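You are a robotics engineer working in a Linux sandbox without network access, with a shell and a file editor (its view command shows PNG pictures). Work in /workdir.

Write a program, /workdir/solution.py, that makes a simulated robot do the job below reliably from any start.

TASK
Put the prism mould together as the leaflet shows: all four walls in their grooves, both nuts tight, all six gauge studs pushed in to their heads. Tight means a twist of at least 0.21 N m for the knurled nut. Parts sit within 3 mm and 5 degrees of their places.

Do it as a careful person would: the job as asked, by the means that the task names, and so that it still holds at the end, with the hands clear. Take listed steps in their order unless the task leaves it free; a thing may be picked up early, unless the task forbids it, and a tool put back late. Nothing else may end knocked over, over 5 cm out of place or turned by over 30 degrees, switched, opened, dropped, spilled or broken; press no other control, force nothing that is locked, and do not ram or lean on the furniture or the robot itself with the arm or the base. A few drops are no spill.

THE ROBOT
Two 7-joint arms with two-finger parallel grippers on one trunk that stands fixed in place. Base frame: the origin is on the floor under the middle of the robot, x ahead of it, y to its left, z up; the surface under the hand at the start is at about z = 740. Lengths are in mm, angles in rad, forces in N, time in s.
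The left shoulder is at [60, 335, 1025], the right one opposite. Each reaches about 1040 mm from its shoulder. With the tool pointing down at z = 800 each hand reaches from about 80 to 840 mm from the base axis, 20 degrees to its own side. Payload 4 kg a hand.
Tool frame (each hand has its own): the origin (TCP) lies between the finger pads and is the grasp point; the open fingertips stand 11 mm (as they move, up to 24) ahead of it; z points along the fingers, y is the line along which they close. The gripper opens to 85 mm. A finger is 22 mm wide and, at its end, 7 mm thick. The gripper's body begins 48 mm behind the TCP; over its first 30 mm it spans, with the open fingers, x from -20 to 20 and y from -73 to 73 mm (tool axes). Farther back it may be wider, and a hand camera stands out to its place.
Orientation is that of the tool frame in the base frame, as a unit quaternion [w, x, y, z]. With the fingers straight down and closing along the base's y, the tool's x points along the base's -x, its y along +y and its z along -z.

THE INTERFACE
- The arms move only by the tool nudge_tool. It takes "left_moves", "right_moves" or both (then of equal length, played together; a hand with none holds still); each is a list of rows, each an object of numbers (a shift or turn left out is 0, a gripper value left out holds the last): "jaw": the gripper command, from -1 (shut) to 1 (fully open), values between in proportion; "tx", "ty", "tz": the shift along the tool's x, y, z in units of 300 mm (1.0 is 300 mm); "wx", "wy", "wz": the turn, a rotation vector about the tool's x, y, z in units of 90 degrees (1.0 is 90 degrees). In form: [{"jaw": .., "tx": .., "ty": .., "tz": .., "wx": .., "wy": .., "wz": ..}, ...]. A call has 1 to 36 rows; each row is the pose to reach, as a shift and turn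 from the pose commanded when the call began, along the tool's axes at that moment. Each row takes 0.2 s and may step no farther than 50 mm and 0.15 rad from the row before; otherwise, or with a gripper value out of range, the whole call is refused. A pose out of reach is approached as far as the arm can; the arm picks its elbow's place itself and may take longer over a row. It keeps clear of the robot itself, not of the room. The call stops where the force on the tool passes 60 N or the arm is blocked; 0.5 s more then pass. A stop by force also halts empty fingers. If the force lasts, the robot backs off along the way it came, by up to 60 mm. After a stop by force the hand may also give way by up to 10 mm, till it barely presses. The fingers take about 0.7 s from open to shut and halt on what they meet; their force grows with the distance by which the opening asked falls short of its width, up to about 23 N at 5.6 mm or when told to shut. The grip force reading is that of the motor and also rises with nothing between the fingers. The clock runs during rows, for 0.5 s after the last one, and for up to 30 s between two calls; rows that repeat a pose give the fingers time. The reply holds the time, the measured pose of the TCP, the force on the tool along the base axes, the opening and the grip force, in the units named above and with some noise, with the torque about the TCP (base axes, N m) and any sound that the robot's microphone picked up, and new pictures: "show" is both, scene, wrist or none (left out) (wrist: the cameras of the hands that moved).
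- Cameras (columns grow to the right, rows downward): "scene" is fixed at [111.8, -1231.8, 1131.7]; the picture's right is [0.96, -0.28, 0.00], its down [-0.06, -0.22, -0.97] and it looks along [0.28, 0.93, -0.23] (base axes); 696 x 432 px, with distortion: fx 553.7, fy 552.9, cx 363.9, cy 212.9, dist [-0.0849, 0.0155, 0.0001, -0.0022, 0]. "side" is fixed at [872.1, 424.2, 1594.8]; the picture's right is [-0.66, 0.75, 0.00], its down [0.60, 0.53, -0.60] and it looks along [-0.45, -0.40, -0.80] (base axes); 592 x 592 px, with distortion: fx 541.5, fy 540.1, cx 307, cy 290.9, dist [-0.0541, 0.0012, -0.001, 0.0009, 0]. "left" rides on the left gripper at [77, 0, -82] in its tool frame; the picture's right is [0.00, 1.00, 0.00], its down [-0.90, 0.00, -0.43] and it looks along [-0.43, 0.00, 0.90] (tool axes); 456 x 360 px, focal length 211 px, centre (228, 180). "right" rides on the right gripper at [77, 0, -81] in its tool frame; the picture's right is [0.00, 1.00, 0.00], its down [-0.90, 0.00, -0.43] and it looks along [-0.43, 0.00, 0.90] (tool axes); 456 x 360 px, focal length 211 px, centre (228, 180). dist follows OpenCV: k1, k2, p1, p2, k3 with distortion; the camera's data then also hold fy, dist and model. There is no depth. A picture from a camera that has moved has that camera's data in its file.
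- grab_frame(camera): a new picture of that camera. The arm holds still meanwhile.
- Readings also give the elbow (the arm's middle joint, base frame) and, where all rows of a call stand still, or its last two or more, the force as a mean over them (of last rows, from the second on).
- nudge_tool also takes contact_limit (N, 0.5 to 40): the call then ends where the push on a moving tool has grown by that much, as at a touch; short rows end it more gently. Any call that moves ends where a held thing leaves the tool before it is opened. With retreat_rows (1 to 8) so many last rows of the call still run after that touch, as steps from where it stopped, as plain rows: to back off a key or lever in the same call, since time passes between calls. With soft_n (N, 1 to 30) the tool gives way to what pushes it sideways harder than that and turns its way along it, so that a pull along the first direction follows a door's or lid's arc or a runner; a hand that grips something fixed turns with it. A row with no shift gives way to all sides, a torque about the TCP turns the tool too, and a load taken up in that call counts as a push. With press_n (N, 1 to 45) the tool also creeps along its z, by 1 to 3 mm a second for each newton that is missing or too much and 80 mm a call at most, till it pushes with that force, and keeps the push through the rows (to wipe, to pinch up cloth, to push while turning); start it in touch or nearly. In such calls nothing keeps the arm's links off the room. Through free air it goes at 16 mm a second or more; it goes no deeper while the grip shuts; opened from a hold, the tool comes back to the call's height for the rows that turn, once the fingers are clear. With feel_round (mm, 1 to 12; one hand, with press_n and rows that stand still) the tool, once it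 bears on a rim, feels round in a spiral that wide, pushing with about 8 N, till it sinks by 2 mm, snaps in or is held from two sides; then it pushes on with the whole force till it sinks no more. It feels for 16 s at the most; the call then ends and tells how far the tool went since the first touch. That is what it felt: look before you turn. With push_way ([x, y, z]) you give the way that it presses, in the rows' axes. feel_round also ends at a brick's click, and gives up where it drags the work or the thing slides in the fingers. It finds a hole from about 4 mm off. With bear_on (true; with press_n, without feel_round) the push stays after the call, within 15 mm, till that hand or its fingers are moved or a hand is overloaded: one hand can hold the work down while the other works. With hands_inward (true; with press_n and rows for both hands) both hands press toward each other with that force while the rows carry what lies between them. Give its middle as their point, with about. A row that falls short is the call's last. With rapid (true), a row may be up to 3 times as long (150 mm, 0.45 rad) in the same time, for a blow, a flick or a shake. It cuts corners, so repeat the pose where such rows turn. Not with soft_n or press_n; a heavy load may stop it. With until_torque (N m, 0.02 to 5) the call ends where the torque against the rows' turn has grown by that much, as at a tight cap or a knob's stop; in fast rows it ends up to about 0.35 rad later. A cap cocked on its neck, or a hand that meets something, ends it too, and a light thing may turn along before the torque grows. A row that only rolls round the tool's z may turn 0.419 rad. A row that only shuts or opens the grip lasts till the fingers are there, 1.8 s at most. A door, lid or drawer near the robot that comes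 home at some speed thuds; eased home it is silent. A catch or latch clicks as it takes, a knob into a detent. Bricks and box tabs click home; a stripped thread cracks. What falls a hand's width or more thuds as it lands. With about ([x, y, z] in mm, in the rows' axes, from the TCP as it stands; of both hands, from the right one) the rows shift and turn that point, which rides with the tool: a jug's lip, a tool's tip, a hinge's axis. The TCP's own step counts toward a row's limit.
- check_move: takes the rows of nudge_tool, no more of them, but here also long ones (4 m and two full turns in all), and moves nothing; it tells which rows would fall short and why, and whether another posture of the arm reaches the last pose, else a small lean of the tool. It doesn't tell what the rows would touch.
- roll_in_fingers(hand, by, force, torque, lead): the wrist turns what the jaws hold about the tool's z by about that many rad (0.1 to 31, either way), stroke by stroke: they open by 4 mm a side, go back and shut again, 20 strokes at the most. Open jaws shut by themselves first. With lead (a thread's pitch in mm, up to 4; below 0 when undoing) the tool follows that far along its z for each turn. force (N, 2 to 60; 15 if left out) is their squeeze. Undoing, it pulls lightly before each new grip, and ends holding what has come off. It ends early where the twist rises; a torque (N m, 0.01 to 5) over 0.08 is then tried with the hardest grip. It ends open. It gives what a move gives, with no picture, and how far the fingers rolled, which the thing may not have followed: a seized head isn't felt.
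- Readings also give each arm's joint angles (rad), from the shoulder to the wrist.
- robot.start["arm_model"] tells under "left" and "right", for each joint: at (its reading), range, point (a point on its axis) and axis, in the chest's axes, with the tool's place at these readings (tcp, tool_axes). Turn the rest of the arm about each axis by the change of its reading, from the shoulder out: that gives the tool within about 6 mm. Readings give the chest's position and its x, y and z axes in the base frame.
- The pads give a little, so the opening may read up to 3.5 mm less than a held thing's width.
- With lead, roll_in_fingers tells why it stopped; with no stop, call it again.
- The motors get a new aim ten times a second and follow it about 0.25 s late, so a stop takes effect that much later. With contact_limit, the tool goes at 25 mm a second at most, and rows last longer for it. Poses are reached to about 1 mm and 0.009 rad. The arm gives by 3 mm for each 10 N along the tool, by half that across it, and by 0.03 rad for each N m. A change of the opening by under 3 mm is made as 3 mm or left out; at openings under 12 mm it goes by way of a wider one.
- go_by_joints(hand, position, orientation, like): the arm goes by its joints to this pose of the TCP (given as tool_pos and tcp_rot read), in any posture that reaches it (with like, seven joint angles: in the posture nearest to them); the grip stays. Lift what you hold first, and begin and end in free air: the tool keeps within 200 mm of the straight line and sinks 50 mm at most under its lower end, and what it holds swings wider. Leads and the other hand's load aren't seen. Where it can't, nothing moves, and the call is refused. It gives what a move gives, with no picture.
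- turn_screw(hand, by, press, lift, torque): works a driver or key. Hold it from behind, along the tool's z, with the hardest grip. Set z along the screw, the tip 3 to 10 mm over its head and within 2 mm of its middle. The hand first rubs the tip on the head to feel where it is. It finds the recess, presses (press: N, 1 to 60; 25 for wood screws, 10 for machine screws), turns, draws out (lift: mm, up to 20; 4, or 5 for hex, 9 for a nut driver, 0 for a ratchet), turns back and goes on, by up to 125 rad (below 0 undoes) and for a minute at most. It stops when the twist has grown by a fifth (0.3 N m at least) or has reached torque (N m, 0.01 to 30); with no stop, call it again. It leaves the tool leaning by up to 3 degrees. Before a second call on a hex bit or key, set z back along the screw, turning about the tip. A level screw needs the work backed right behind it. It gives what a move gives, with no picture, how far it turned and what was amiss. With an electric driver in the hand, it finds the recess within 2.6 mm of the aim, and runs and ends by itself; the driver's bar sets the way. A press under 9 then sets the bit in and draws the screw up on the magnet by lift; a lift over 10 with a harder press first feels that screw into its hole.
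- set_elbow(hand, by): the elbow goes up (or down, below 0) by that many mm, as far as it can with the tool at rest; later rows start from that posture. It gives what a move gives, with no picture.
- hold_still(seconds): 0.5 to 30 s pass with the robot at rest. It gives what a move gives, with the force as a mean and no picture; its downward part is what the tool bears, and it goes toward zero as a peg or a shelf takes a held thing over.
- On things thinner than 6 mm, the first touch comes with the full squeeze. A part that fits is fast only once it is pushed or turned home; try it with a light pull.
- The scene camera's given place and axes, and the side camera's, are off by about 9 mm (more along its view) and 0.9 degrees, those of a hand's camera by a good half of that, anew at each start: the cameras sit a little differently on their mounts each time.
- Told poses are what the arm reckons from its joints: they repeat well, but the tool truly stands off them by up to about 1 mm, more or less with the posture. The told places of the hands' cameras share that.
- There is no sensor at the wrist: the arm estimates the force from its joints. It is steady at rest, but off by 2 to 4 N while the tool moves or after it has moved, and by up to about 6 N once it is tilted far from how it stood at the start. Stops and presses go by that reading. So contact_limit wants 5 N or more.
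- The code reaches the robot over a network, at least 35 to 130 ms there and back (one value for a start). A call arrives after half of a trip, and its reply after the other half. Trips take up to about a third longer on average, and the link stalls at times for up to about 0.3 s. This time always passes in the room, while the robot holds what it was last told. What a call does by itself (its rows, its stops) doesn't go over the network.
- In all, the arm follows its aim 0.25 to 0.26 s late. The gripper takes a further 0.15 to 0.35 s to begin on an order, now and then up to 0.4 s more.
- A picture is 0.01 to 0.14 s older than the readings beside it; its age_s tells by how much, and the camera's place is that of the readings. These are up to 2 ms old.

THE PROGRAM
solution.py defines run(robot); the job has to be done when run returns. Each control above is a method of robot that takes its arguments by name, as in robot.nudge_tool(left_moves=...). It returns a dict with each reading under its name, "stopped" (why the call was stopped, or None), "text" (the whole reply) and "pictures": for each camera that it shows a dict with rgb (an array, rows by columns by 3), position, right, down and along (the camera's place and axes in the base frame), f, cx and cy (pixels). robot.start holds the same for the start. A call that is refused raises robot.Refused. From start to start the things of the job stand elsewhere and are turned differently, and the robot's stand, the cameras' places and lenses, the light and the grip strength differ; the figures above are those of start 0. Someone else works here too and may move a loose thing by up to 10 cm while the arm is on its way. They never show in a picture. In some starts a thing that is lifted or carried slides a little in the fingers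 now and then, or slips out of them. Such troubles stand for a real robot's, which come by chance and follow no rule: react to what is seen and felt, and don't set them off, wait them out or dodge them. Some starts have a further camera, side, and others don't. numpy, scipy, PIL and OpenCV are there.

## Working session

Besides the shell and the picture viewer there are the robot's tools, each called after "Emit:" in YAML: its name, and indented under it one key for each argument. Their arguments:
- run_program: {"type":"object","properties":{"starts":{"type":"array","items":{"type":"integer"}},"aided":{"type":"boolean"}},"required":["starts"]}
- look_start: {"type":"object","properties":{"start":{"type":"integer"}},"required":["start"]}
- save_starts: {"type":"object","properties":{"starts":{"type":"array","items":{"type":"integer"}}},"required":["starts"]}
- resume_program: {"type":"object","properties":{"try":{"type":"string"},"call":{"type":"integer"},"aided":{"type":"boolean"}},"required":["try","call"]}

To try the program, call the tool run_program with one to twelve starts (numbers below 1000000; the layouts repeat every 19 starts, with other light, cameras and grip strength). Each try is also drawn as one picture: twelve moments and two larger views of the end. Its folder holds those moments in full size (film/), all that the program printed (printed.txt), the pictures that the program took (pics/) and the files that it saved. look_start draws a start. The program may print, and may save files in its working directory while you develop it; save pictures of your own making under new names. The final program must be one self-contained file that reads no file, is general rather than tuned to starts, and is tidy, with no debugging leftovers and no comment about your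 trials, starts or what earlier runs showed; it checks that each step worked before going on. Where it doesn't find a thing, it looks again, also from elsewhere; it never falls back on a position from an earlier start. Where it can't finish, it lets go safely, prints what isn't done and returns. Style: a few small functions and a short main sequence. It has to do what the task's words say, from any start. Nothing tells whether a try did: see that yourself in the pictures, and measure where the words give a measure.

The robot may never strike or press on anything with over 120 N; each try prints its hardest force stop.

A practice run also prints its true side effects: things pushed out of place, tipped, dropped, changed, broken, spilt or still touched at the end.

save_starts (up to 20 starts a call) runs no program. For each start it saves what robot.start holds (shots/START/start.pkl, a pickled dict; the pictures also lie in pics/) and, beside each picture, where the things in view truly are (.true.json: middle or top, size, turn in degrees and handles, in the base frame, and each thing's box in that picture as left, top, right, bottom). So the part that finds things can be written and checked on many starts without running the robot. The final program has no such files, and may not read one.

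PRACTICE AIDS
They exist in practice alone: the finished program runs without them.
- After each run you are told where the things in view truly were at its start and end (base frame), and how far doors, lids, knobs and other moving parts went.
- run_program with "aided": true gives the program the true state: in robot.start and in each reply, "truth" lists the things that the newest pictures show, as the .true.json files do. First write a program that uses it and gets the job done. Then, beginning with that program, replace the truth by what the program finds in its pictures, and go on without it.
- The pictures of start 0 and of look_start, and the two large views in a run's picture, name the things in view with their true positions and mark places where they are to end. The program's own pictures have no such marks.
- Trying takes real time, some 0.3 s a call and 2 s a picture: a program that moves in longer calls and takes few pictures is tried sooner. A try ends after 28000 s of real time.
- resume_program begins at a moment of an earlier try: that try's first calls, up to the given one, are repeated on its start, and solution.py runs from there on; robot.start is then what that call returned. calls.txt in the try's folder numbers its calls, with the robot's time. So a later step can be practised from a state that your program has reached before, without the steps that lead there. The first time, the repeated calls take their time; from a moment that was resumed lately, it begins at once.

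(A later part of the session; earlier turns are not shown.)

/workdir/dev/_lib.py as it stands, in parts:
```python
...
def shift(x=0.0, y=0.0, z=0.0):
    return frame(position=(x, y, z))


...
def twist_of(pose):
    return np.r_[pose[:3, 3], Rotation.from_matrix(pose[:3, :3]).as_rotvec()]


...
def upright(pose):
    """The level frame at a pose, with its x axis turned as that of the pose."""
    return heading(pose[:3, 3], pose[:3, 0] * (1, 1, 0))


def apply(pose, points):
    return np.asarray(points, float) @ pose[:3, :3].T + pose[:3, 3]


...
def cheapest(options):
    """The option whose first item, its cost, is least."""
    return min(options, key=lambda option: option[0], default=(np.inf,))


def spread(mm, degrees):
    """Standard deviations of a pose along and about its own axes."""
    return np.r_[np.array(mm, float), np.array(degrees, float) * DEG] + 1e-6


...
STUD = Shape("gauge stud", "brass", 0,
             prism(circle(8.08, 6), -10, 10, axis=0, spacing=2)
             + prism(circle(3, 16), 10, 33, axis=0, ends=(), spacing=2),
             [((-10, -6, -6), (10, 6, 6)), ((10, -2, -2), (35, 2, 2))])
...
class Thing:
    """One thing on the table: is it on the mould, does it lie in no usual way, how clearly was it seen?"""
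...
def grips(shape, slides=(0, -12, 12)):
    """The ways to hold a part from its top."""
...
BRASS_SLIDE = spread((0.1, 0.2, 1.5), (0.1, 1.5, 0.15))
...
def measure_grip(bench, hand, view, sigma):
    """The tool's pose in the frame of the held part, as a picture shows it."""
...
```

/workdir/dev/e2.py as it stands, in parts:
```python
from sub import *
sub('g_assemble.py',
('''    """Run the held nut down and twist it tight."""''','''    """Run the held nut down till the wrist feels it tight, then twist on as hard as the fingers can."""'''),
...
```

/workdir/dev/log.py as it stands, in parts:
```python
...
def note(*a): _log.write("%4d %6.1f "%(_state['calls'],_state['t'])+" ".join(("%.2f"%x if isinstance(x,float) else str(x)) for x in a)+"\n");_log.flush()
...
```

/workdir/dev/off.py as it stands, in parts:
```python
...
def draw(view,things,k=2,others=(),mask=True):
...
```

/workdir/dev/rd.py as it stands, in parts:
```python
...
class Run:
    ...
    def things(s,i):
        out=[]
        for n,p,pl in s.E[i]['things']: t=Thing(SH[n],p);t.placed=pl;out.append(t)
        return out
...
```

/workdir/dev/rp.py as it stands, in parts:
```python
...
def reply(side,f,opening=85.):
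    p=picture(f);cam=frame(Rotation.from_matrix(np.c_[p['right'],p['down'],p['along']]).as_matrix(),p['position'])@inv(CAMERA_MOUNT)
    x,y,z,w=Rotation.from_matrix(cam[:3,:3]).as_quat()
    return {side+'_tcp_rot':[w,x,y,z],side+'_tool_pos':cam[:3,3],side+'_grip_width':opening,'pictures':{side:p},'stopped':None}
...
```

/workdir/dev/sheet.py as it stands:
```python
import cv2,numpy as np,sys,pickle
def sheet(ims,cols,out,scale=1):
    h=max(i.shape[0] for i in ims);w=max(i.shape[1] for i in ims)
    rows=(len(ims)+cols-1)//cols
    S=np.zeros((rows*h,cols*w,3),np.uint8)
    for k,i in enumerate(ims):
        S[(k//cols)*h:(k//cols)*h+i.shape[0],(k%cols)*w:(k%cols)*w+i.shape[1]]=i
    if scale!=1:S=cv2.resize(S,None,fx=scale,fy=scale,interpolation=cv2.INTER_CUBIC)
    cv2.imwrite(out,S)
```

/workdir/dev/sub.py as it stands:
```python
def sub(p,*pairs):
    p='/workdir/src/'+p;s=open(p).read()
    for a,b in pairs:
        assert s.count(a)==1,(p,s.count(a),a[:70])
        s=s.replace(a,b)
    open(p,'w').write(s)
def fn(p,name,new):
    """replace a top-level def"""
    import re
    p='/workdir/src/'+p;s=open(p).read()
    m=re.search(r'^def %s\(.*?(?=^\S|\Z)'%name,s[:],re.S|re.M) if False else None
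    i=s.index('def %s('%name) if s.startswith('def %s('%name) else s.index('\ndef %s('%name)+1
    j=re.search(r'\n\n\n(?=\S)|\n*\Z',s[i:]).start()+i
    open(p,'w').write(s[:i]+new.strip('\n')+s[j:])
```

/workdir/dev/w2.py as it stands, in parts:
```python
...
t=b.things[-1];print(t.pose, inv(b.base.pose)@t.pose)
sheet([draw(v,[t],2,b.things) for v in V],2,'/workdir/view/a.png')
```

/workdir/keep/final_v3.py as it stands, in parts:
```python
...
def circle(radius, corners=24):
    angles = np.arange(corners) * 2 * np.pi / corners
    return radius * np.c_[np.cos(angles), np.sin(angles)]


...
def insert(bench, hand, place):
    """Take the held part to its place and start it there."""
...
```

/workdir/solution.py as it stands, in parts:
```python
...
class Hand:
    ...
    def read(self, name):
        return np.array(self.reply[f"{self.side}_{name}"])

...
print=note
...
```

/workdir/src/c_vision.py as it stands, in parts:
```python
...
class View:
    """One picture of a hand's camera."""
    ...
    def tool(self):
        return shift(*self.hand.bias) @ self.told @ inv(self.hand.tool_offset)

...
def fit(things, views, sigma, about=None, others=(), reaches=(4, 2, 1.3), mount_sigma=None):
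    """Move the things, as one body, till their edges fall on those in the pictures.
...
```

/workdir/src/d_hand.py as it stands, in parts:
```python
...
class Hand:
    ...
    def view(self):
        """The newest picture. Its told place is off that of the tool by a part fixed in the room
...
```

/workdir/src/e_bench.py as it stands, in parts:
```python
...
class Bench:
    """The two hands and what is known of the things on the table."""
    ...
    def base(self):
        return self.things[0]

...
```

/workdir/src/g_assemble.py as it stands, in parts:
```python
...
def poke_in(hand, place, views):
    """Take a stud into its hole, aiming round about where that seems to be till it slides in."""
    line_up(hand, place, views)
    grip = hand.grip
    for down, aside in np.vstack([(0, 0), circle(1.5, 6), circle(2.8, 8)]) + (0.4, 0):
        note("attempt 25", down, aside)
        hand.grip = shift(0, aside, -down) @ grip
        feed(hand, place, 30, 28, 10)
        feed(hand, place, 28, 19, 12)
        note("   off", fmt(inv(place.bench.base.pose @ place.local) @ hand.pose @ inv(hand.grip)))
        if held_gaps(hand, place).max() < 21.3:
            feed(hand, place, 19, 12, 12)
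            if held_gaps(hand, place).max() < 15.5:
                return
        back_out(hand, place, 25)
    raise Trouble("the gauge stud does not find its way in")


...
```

```bash
cd /workdir; cp keep/final_v3.py solution.py; python3 - <<'E'
import re,glob,collections
C=collections.Counter()
for r in sorted(glob.glob('runs/02[5679]_*')):
    for blk in re.split(r'\n(?=[^\n]*== )',open(r+'/dbg.txt').read()):
        if '== gauge stud' not in blk.split('\n')[0] or 'attempt 25' not in blk: continue
        pre=blk.split('attempt 25')[0];n=blk.count('attempt 25');mv=pre.count('moved')
        C[(mv>0,n>1)]+=1
        if n>1 or mv:
            H=re.findall(r'held \[([^\]]*)\][^\n]*(\n[^\n]*moved)?',pre)
            print(r[5:].replace('_start',':'),n,re.findall(r'attempt 25 (\S+ \S+)',blk)[-1],[ (' '.join(h.split()[i] for i in (2,5)))+('*' if m else '') for h,m in H[1:]])
print(C)
E
```

```text
025:202 5 -1.10 0.00 ['1.07 -0.29*', '0.05 -0.08']
025:202 1 0.40 0.00 ['-0.96 0.29*', '0.26 -0.24']
025:210 1 0.40 0.00 ['-0.07 0.11', '-1.06 -0.17*']
025:210 1 0.40 0.00 ['-1.28 0.16*', '0.16 -0.36']
025:210 1 0.40 0.00 ['-1.28 0.02*', '0.21 -0.47']
025:212 1 0.40 0.00 ['-1.12 -0.27*', '0.01 -0.14']
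025:212 4 -0.35 1.30 ['-0.90 -0.48', '-0.46 0.02']
025:214 1 0.40 0.00 ['0.12 -0.45', '-0.96 0.26*']
025:217 5 -1.10 0.00 ['1.37 0.04*', '-0.06 0.30']
025:217 4 -0.35 1.30 ['-0.04 0.11', '-0.44 0.03']
025:218 1 0.40 0.00 ['1.27 -0.13*', '-0.38 -0.06']
025:218 1 0.40 0.00 ['0.16 -0.12', '2.40 0.51*']
025:218 1 0.40 0.00 ['-1.02 0.06*', '0.30 -0.79']
026:213 1 0.40 0.00 ['-1.01 0.24*', '0.05 0.06']
026:226 1 0.40 0.00 ['1.52 -0.20*', '0.05 0.12']
026:227 4 -0.35 1.30 ['-0.73 -0.35', '-0.11 0.09']
026:230 4 -0.35 1.30 ['-0.11 0.35', '-0.07 0.18']
026:230 1 0.40 0.00 ['-1.85 0.15*', '0.02 -0.00']
026:231 1 0.40 0.00 ['0.19 -0.42', '-1.04 0.00*']
026:231 1 0.40 0.00 ['-1.27 0.03*', '0.15 -0.47']
026:232 1 0.40 0.00 ['1.96 -0.30*', '0.40 -0.34']
026:233 1 0.40 0.00 ['-1.90 0.25*', '-1.20 0.12*']
026:236 1 0.40 0.00 ['0.37 0.17', '-1.01 -0.48*']
026:236 4 -0.35 1.30 ['0.23 -0.12', '0.92 -0.83*']
026:236 1 0.40 0.00 ['-0.47 0.06', '-1.18 -0.05*']
027:237 1 0.40 0.00 ['-1.20 0.13*', '-0.04 0.07']
027:239 1 0.40 0.00 ['-0.09 -0.08', '-1.30 0.26*']
027:239 1 0.40 0.00 ['-3.61 0.74*', '-1.00 -0.48*']
027:239 1 0.40 0.00 ['-0.98 0.30*', '0.88 -0.42']
027:240 1 0.40 0.00 ['-0.89 0.71*', '0.08 0.18']
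027:240 1 0.40 0.00 ['-1.19 0.20*', '0.43 -0.87']
027:241 1 0.40 0.00 ['0.60 -0.71', '-1.04 0.38*']
027:242 1 0.40 0.00 ['-0.99 0.28*', '0.01 0.11']
027:242 1 0.40 0.00 ['-0.98 0.18*', '0.43 -0.46']
027:242 4 -0.35 1.30 ['0.50 -0.14', '0.38 0.05']
027:245 5 -1.10 0.00 ['1.03 -0.28*', '-0.49 -0.48']
027:245 2 1.90 0.00 ['-0.20 -0.50', '-1.23 0.24*']
027:245 1 0.40 0.00 ['-1.37 0.25*', '0.17 -0.30']
027:248 1 0.40 0.00 ['1.30 -0.40*', '-0.97 -0.27*']
027:248 1 0.40 0.00 ['0.17 -0.35', '-1.14 0.03*']
029:254 1 0.40 0.00 ['-1.32 0.23*', '-0.73 0.18']
029:260 1 0.40 0.00 ['-1.08 0.02*', '0.41 -0.45']
Counter({(False, False): 168, (True, False): 32, (True, True): 5, (False, True): 5})
```

```bash
cd /workdir/dev; cat rp.py | head -30; cat ../runs/028_start260/pics/558_right.json | head -c 600; echo; sed -n '520,536p' ../runs/028_start260/calls.txt | awk '{printf "%s:%s ",$1,$2}'; echo; sed -n '537,590p' ../runs/028_start260/calls.txt | awk '{printf "%.1f ",$2-p; p=$2}'; echo; sed -n '590,660p' ../runs/028_start254/calls.txt | awk '{printf "%.1f ",$2-p; p=$2}'
```

```text
from rd import *
import _lib,json
_lib.fmt=lambda P:deg(twist_of(P))
from PIL import Image
def pics(run):
    out=[]
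    for f in sorted(glob.glob(f'/workdir/runs/{run}/pics/*.json'),key=lambda f:(int(os.path.basename(f).split('_')[0]),'left' in f)):
        side=os.path.basename(f)[:-5].split('_')[1]
        if side in('left','right'): out.append((side,f))
    return out
def picture(f):
    d=json.load(open(f));d['rgb']=np.array(Image.open(f[:-5]+'.png').convert('RGB'));return d
def reply(side,f,opening=85.):
    p=picture(f);cam=frame(Rotation.from_matrix(np.c_[p['right'],p['down'],p['along']]).as_matrix(),p['position'])@inv(CAMERA_MOUNT)
    x,y,z,w=Rotation.from_matrix(cam[:3,:3]).as_quat()
    return {side+'_tcp_rot':[w,x,y,z],side+'_tool_pos':cam[:3,3],side+'_grip_width':opening,'pictures':{side:p},'stopped':None}
ST=pickle.load(open('/workdir/runs/023_start200/start.pkl','rb'))
def replay(run):
    P=pics(run);r=Rb();r.start=dict(ST);pp={}
    for side,f in P[:2]: q=reply(side,f);pp.update(q['pictures']);r.start.update(q)
    r.start['pictures']=pp;b=Bench(r);pos=[2]
    def view_of(bench,hand,*a):
        side,f=P[pos[0]];assert side==hand.side,(side,f);pos[0]+=1;hand.reply=reply(side,f);v=hand.view();v.name=os.path.basename(f);return [v]
    _lib.view_of=view_of;_lib.park=lambda *a:None
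    return b,P,pos
if __name__=='__main__':
    _lib.note=lambda *a:print('  ',*a)
    b,P,pos=replay(sys.argv[1]);look_round(b,0);print([(t.shape.name,t.at.round(),t.score) for t in b.unclear])
{"position": [781.7, 3.8, 884.8], "right": [0.2857, -0.9583, 0.0008], "down": [-0.9095, -0.2708, 0.3155], "along": [-0.3022, -0.0909, -0.9489], "f": 211.2, "cx": 228.0, "cy": 180.0, "age_s": 0.031}
520:1384.7 521:1386.6 522:1388.0 523:1389.4 524:1390.6 525:1392.4 526:1393.8 527:1395.2 528:1396.4 529:1398.2 530:1399.6 531:1401.0 532:1402.2 533:1404.0 534:1405.5 535:1406.9 536:1408.1 
1409.9 1.4 1.4 1.2 1.8 1.4 1.4 1.3 1.7 1.5 1.4 1.2 1.8 1.4 1.4 1.2 1.8 1.4 1.4 1.3 1.8 1.4 1.5 1.2 1.8 1.5 1.4 1.2 1.8 1.4 1.4 0.8 0.8 2.6 6.7 0.8 2.9 2.1 1.4 1.8 1.4 4.2 0.9 2.2 0.8 0.9 3.0 0.8 0.9 2.8 0.8 0.9 4.0 0.8 
1514.8 1.4 1.1 1.8 1.3 1.4 1.1 1.8 1.5 1.3 1.2 1.7 1.7 0.8 1.1 1.8 1.5 0.8 1.3 1.8 1.5 0.8 1.1 1.8 1.5 0.8 1.2 1.8 1.5 0.8 1.2 1.8 1.5 0.9 1.2 1.7 1.6 0.8 1.1 1.7 1.7 0.8 1.2 1.7 1.6 0.8 1.2 1.7 1.6 1.5 0.7 0.8 2.4 5.3 0.7 2.8 1.6 1.4 1.9 1.3 6.8 0.8 1.8 0.7 0.8 2.4 0.7 0.8 4.9 4.7 0.8 
```

```bash
cd /workdir/dev; cat > s9.py <<'E'
from rp import *
_lib.note=lambda *a:print('  ',*a)
ims=[]
for st,ns in ((260,(547,552,554,556,558)),(254,(621,626,628,630,633))):
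    R=Run(f'029_start{st}')
    for i in range(2,18): R.view(i)
    h=R.H['right'];last=len(R.E)-1
    b=Bench.__new__(Bench);b.hands=[h,R.H['left']];b.things=[t for t in R.things(last) if t.placed and t.shape is not STUD]
    def V(n):
        h.reply=reply('right',f'/workdir/runs/028_start{st}/pics/{n}_right.json',14.5);return View(h,h.reply['pictures']['right'])
    v=V(ns[0]);best=None
    # grip from the picture on the table
    trials=[]
    for g in grips(STUD):
        P=v.tool@inv(g.pose)
        if abs(P[2,0])<.03:
            t=Thing(STUD,shift(z=747-P[2,3])@upright(P));s=fit([t],[v],spread((2,.8,.1),(.1,.05,.4)),reaches=(6,3,2,1.3));trials.append((-s,inv(t.pose)@v.tool))
    s,h.grip=cheapest(trials);print(st,'share',-s,deg(twist_of(h.grip)));h.held=Thing(STUD,np.eye(4));b.things.append(h.held)
    g0=h.grip;views=[]
    for n in ns[1:]:
        v=V(n);g=measure_grip(b,h,v,BRASS_SLIDE);t=Thing(STUD,v.tool@inv(g))
        L=inv(b.base.pose)@t.pose;print(n,'tip in base',apply(L,(35,0,0)),'dir',L[:3,0], 'with first grip',apply(inv(b.base.pose)@v.tool@inv(g0),(35,0,0)))
        if n in ns[3:]: ims.append(draw(v,[t],4,b.things,False)[720:1200,660:1160])
sheet(ims,4,'/workdir/view/a.png')
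E
python3 s9.py
```

```text
Traceback (most recent call last):
  File "/workdir/dev/s9.py", line 2, in <module>
    _lib.note=lambda *a:print('  ',*a)
    ^^^^
NameError: name '_lib' is not defined
```

View /workdir/view/a.png

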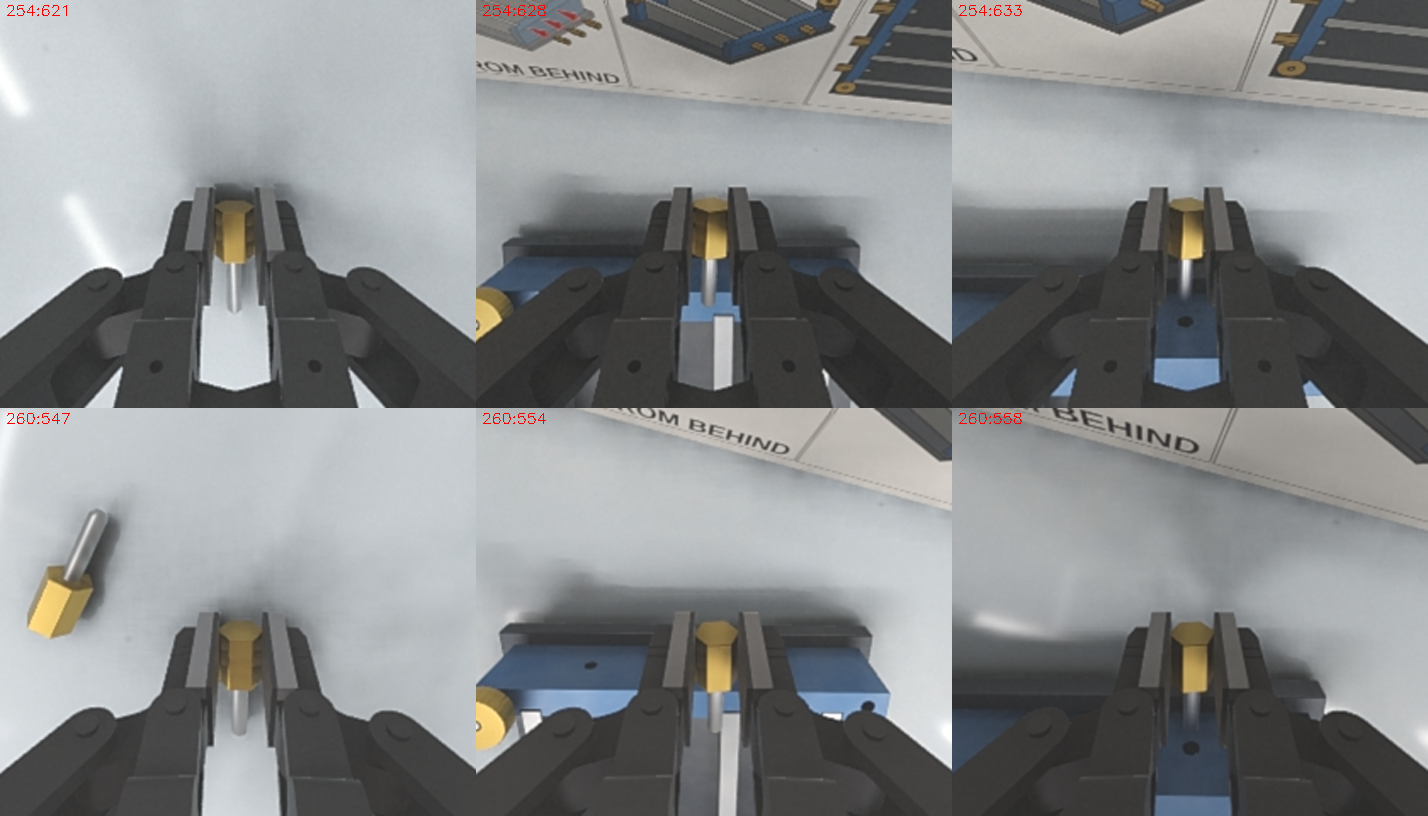

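```bash
cd /workdir/dev; sed -i '1s/.*/from rp import *\nimport _lib/' s9.py; python3 s9.py
```

```text
260 share 0.8367729831144465 [  -4.08   -0.23   21.19   -0.33 -173.06   -0.18]Traceback (most recent call last):
  File "/workdir/dev/s9.py", line 22, in <module>
    v=V(n);g=measure_grip(b,h,v,BRASS_SLIDE);t=Thing(STUD,v.tool@inv(g))
             ~~~~~~~~~~~~^^^^^^^^^^^^^^^^^^^
  File "/workdir/dev/_lib.py", line 1280, in measure_grip
    note("held", fmt(hand.grip @ inv(view.tool) @ part.pose), hand.opening, hand.read("ft_force"))
                                                                            ~~~~~~~~~^^^^^^^^^^^^
  File "/workdir/dev/_lib.py", line 729, in read
    return np.array(self.reply[f"{self.side}_{name}"])
                    ~~~~~~~~~~^^^^^^^^^^^^^^^^^^^^^^^
KeyError: 'right_ft_force'
```

```bash
cd /workdir/dev; sed -i "s/,14.5);return/,14.5);h.reply['right_ft_force']=0;return/" s9.py; python3 s9.py | cut -c1-170
```

```text
260 share 0.8367729831144465 [  -4.08   -0.23   21.19   -0.33 -173.06   -0.18]
   held [ 0.03 -0.22  0.6  -0.01 -0.17 -0.07] 14.5 0
552 tip in base [ 81.17 105.13  76.51] dir [ 0.01 -1.    0.  ] with first grip [ 81.43 105.17  75.81]
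   held [ 0.03 -0.25  0.64 -0.01 -0.15 -0.08] 14.5 0
554 tip in base [ 17.46 104.85  75.93] dir [ 0.01 -1.    0.  ] with first grip [ 17.75 104.88  75.2 ]
   held [ 0.02 -0.18  0.62 -0.01 -0.12 -0.05] 14.5 0
556 tip in base [ 49.59 105.6   76.6 ] dir [ 0.01 -1.   -0.  ] with first grip [ 49.8  105.62  75.9 ]
   held [-0.   -0.22  1.38 -0.01  0.17 -0.06] 14.5 0
558 tip in base [ 50.47 103.41  20.6 ] dir [ 0.   -1.   -0.01] with first grip [ 50.72 103.41  19.33]
254 share 0.8082485032170565 [  -2.95    0.15   21.95   -0.02 -166.17    0.04]
   held [-0.07 -0.12 -2.29 -0.    0.49 -0.04] 14.5 0
626 tip in base [ 81.45 107.88  70.81] dir [-0.   -1.   -0.05] with first grip [ 81.61 107.7   73.4 ]
   held [-0.08 -0.18 -2.07 -0.01  0.53 -0.06] 14.5 0
628 tip in base [ 17.73 108.06  70.81] dir [ 0.01 -1.   -0.08] with first grip [ 17.96 107.83  73.19]
   held [-0.08 -0.15 -2.22 -0.    0.57 -0.04] 14.5 0
630 tip in base [ 49.67 106.81  71.02] dir [-0.   -1.   -0.05] with first grip [ 49.86 106.61  73.58]
   held [-0.05 -0.01 -2.31  0.    0.32 -0.  ] 14.5 0
633 tip in base [ 50.29 103.28  19.05] dir [ 0.01 -1.   -0.01] with first grip [ 50.3  103.21  21.55]
```

```bash
cd /workdir; sed -n '498,516p' runs/028_start260/calls.txt | awk '{printf "%s:%.1f ",$1,$2-p; p=$2}'; cat > solution.py <<'E'
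import numpy as np
from PIL import Image
def run(robot):
    def show(r):
        print(r['right_tool_pos'], r['right_tcp_rot'], r['right_ft_force'], r['right_grip_width'], r['stopped'], r['right_joint angles'])
    show(robot.start)
    r = robot.nudge_tool(right_moves=[{}, {}], show='wrist'); show(r)
    Image.fromarray(np.uint8(r['pictures']['right']['rgb'])).save('poke0.png')
    r = robot.nudge_tool(right_moves=[{'tx': -k / 300} for k in range(1, 9)], contact_limit=15, show='wrist'); show(r)
    Image.fromarray(np.uint8(r['pictures']['right']['rgb'])).save('poke1.png')
E
```

```text
498:1349.8 499:4.3 500:1.4 501:0.8 502:2.0 503:0.8 504:1.4 505:0.8 506:3.7 507:0.8 508:1.4 509:1.8 510:1.5 511:1.4 512:1.2 513:1.8 514:1.4 515:1.4 516:1.2 
```

Emit:
resume_program:
  try: "028_start260"
  call: 509

```text
start 260: the program ran to its end; ended at 1372 s after 2 calls; force stops 0; side effects: mould stud4 is still touched; picture: runs/030_start260/film.png
truly, at the start (base frame, mm): mould base middle [569.0, -7.0, 774.0], turned 17.0 degrees; end plate middle [514.0, -204.0, 760.0], turned -103.0 degrees; end plate middle [518.0, 182.0, 760.0], turned 86.0 degrees; mould wall middle [360.0, 316.0, 760.0], turned 108.0 degrees; mould wall middle [722.0, 307.0, 760.0], turned 84.0 degrees; mould wall middle [543.0, 300.0, 766.0], turned -90.0 degrees; mould wall middle [593.0, 300.0, 766.0], turned -90.0 degrees; gauge stud middle [359.0, -284.0, 747.0], turned -89.0 degrees; gauge stud middle [358.0, -212.0, 747.0], turned -62.0 degrees; gauge stud middle [446.0, -277.0, 747.0], turned -95.0 degrees; gauge stud middle [403.0, -302.0, 747.0], turned -96.0 degrees; gauge stud middle [514.0, -293.0, 747.0], turned -66.0 degrees; gauge stud middle [669.0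, -392.0, 747.0], turned -58.0 degrees; knurled nut middle [656.0, -217.0, 747.0], turned 41.0 degrees; knurled nut middle [559.0, -476.0, 747.0], turned 19.0 degrees; wooden holder middle [518.0, 300.0, 748.0], turned -90.0 degrees
truly, at the end (base frame, mm): mould base middle [569.0, -7.0, 774.0], turned 17.0 degrees; end plate middle [484.0, -32.0, 774.0], turned -163.0 degrees; end plate middle [654.0, 18.0, 774.0], turned 17.0 degrees; mould wall middle [547.0, 65.0, 774.0], turned 17.0 degrees; mould wall middle [561.0, 17.0, 774.0], turned 16.0 degrees; mould wall middle [576.0, -31.0, 774.0], turned -164.0 degrees; mould wall middle [591.0, -79.0, 774.0], turned 16.0 degrees; gauge stud middle [359.0, -284.0, 747.0], turned -89.0 degrees; gauge stud middle [493.0, -82.0, 774.0], turned -40.0 degrees; gauge stud middle [446.0, -277.0, 747.0], turned -95.0 degrees; gauge stud middle [479.0, -33.0, 774.0], turned -102.0 degrees; gauge stud middle [690.0, -24.0, 777.0], turned -91.0 degrees; gauge stud middle [464.0, 15.0, 774.0], turned -175.0 degrees; knurled nut middle [511.0, -120.0, 801.0], turned -143.0 degrees; knurled nut middle [627.0, 106.0, 801.0], turned 39.0 degrees; leaflet middle [872.0, 0.0, 873.0], turned -88.0 degrees
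[712.1, -16.4, 796.2] [-0.01, 0.987, 0.144, 0.065] [11.4, 4.3, -2.5] 16.1 None [0.386, 1.161, -0.237, 0.724, 0.265, 1.147, -0.272]
[712.1, -16.6, 796.5] [-0.009, 0.987, 0.144, 0.065] [11.0, 3.9, -1.7] 16.1 None [0.386, 1.162, -0.237, 0.723, 0.265, 1.148, -0.272]
[703.6, -19.4, 796.4] [-0.008, 0.987, 0.145, 0.062] [10.4, 3.4, 2.7] 13.9 None [0.382, 1.14, -0.237, 0.773, 0.265, 1.127, -0.279]
```

```bash
cd /workdir; cp solution.py dev/poke_probe.py; cp keep/final_v3.py solution.py; d=$(ls -d runs/030*); echo $d; python3 - <<E
import cv2,sys
sys.path.insert(0,'/workdir/dev')
from sheet import sheet
sheet([cv2.resize(cv2.imread('$d/poke%d.png'%k)[170:330,160:300],None,fx=3.5,fy=3.5,interpolation=cv2.INTER_CUBIC) for k in (0,1)],2,'/workdir/view/a.png')
E
```

```text
runs/030_start260
```

View /workdir/view/a.png

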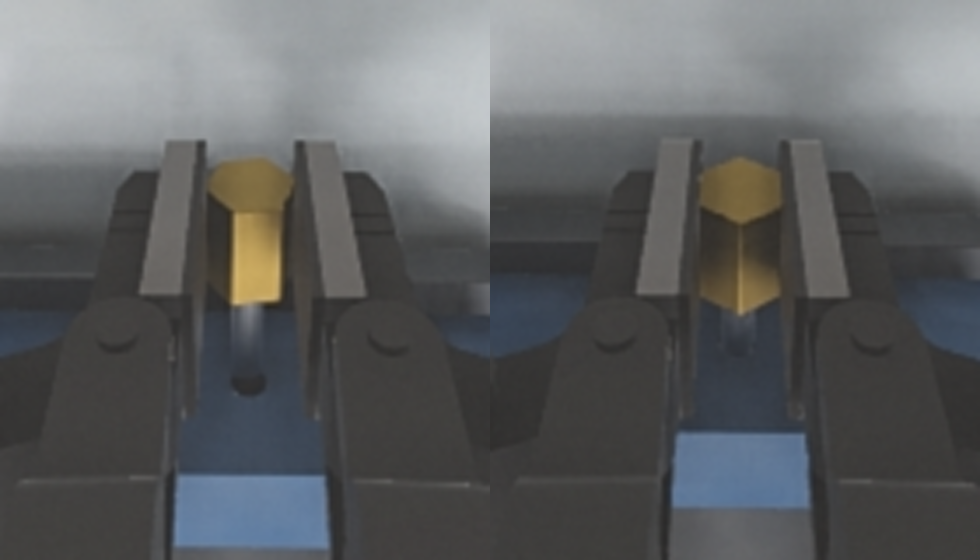

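```bash
cd /workdir/dev; cat > e3.py <<'E'
from sub import *
sub('g_assemble.py',
('''    for down, aside in np.vstack([(0, 0), circle(1.5, 6), circle(2.8, 8)]) + (0.4, 0):
        note("attempt 25", down, aside)
        hand.grip = shift(0, aside, -down) @ grip
''','''    for up, aside in np.vstack([(0, 0), circle(1.5, 6), circle(2.8, 8)]):
        note("attempt 25", up, aside)
        hand.grip = shift(0, aside, up) @ grip
'''))
E
python3 e3.py; cd ..; ./build.sh; python3 dev/lint.py; diff solution.py keep/final_v3.py; cp solution.py keep/final_v4.py; cp -r src keep/src_v4; md5sum solution.py
```

```text
unused local distance in <lambda>
unused globals ['__doc__', 'run']
stored never read set()
1428,1429c1428,1429
<     for up, aside in np.vstack([(0, 0), circle(1.5, 6), circle(2.8, 8)]):
<         hand.grip = shift(0, aside, up) @ grip
---
>     for down, aside in np.vstack([(0, 0), circle(1.5, 6), circle(2.8, 8)]) + (0.4, 0):
>         hand.grip = shift(0, aside, -down) @ grip
e65795f180a24865a890b69d75bd6470  solution.py
```

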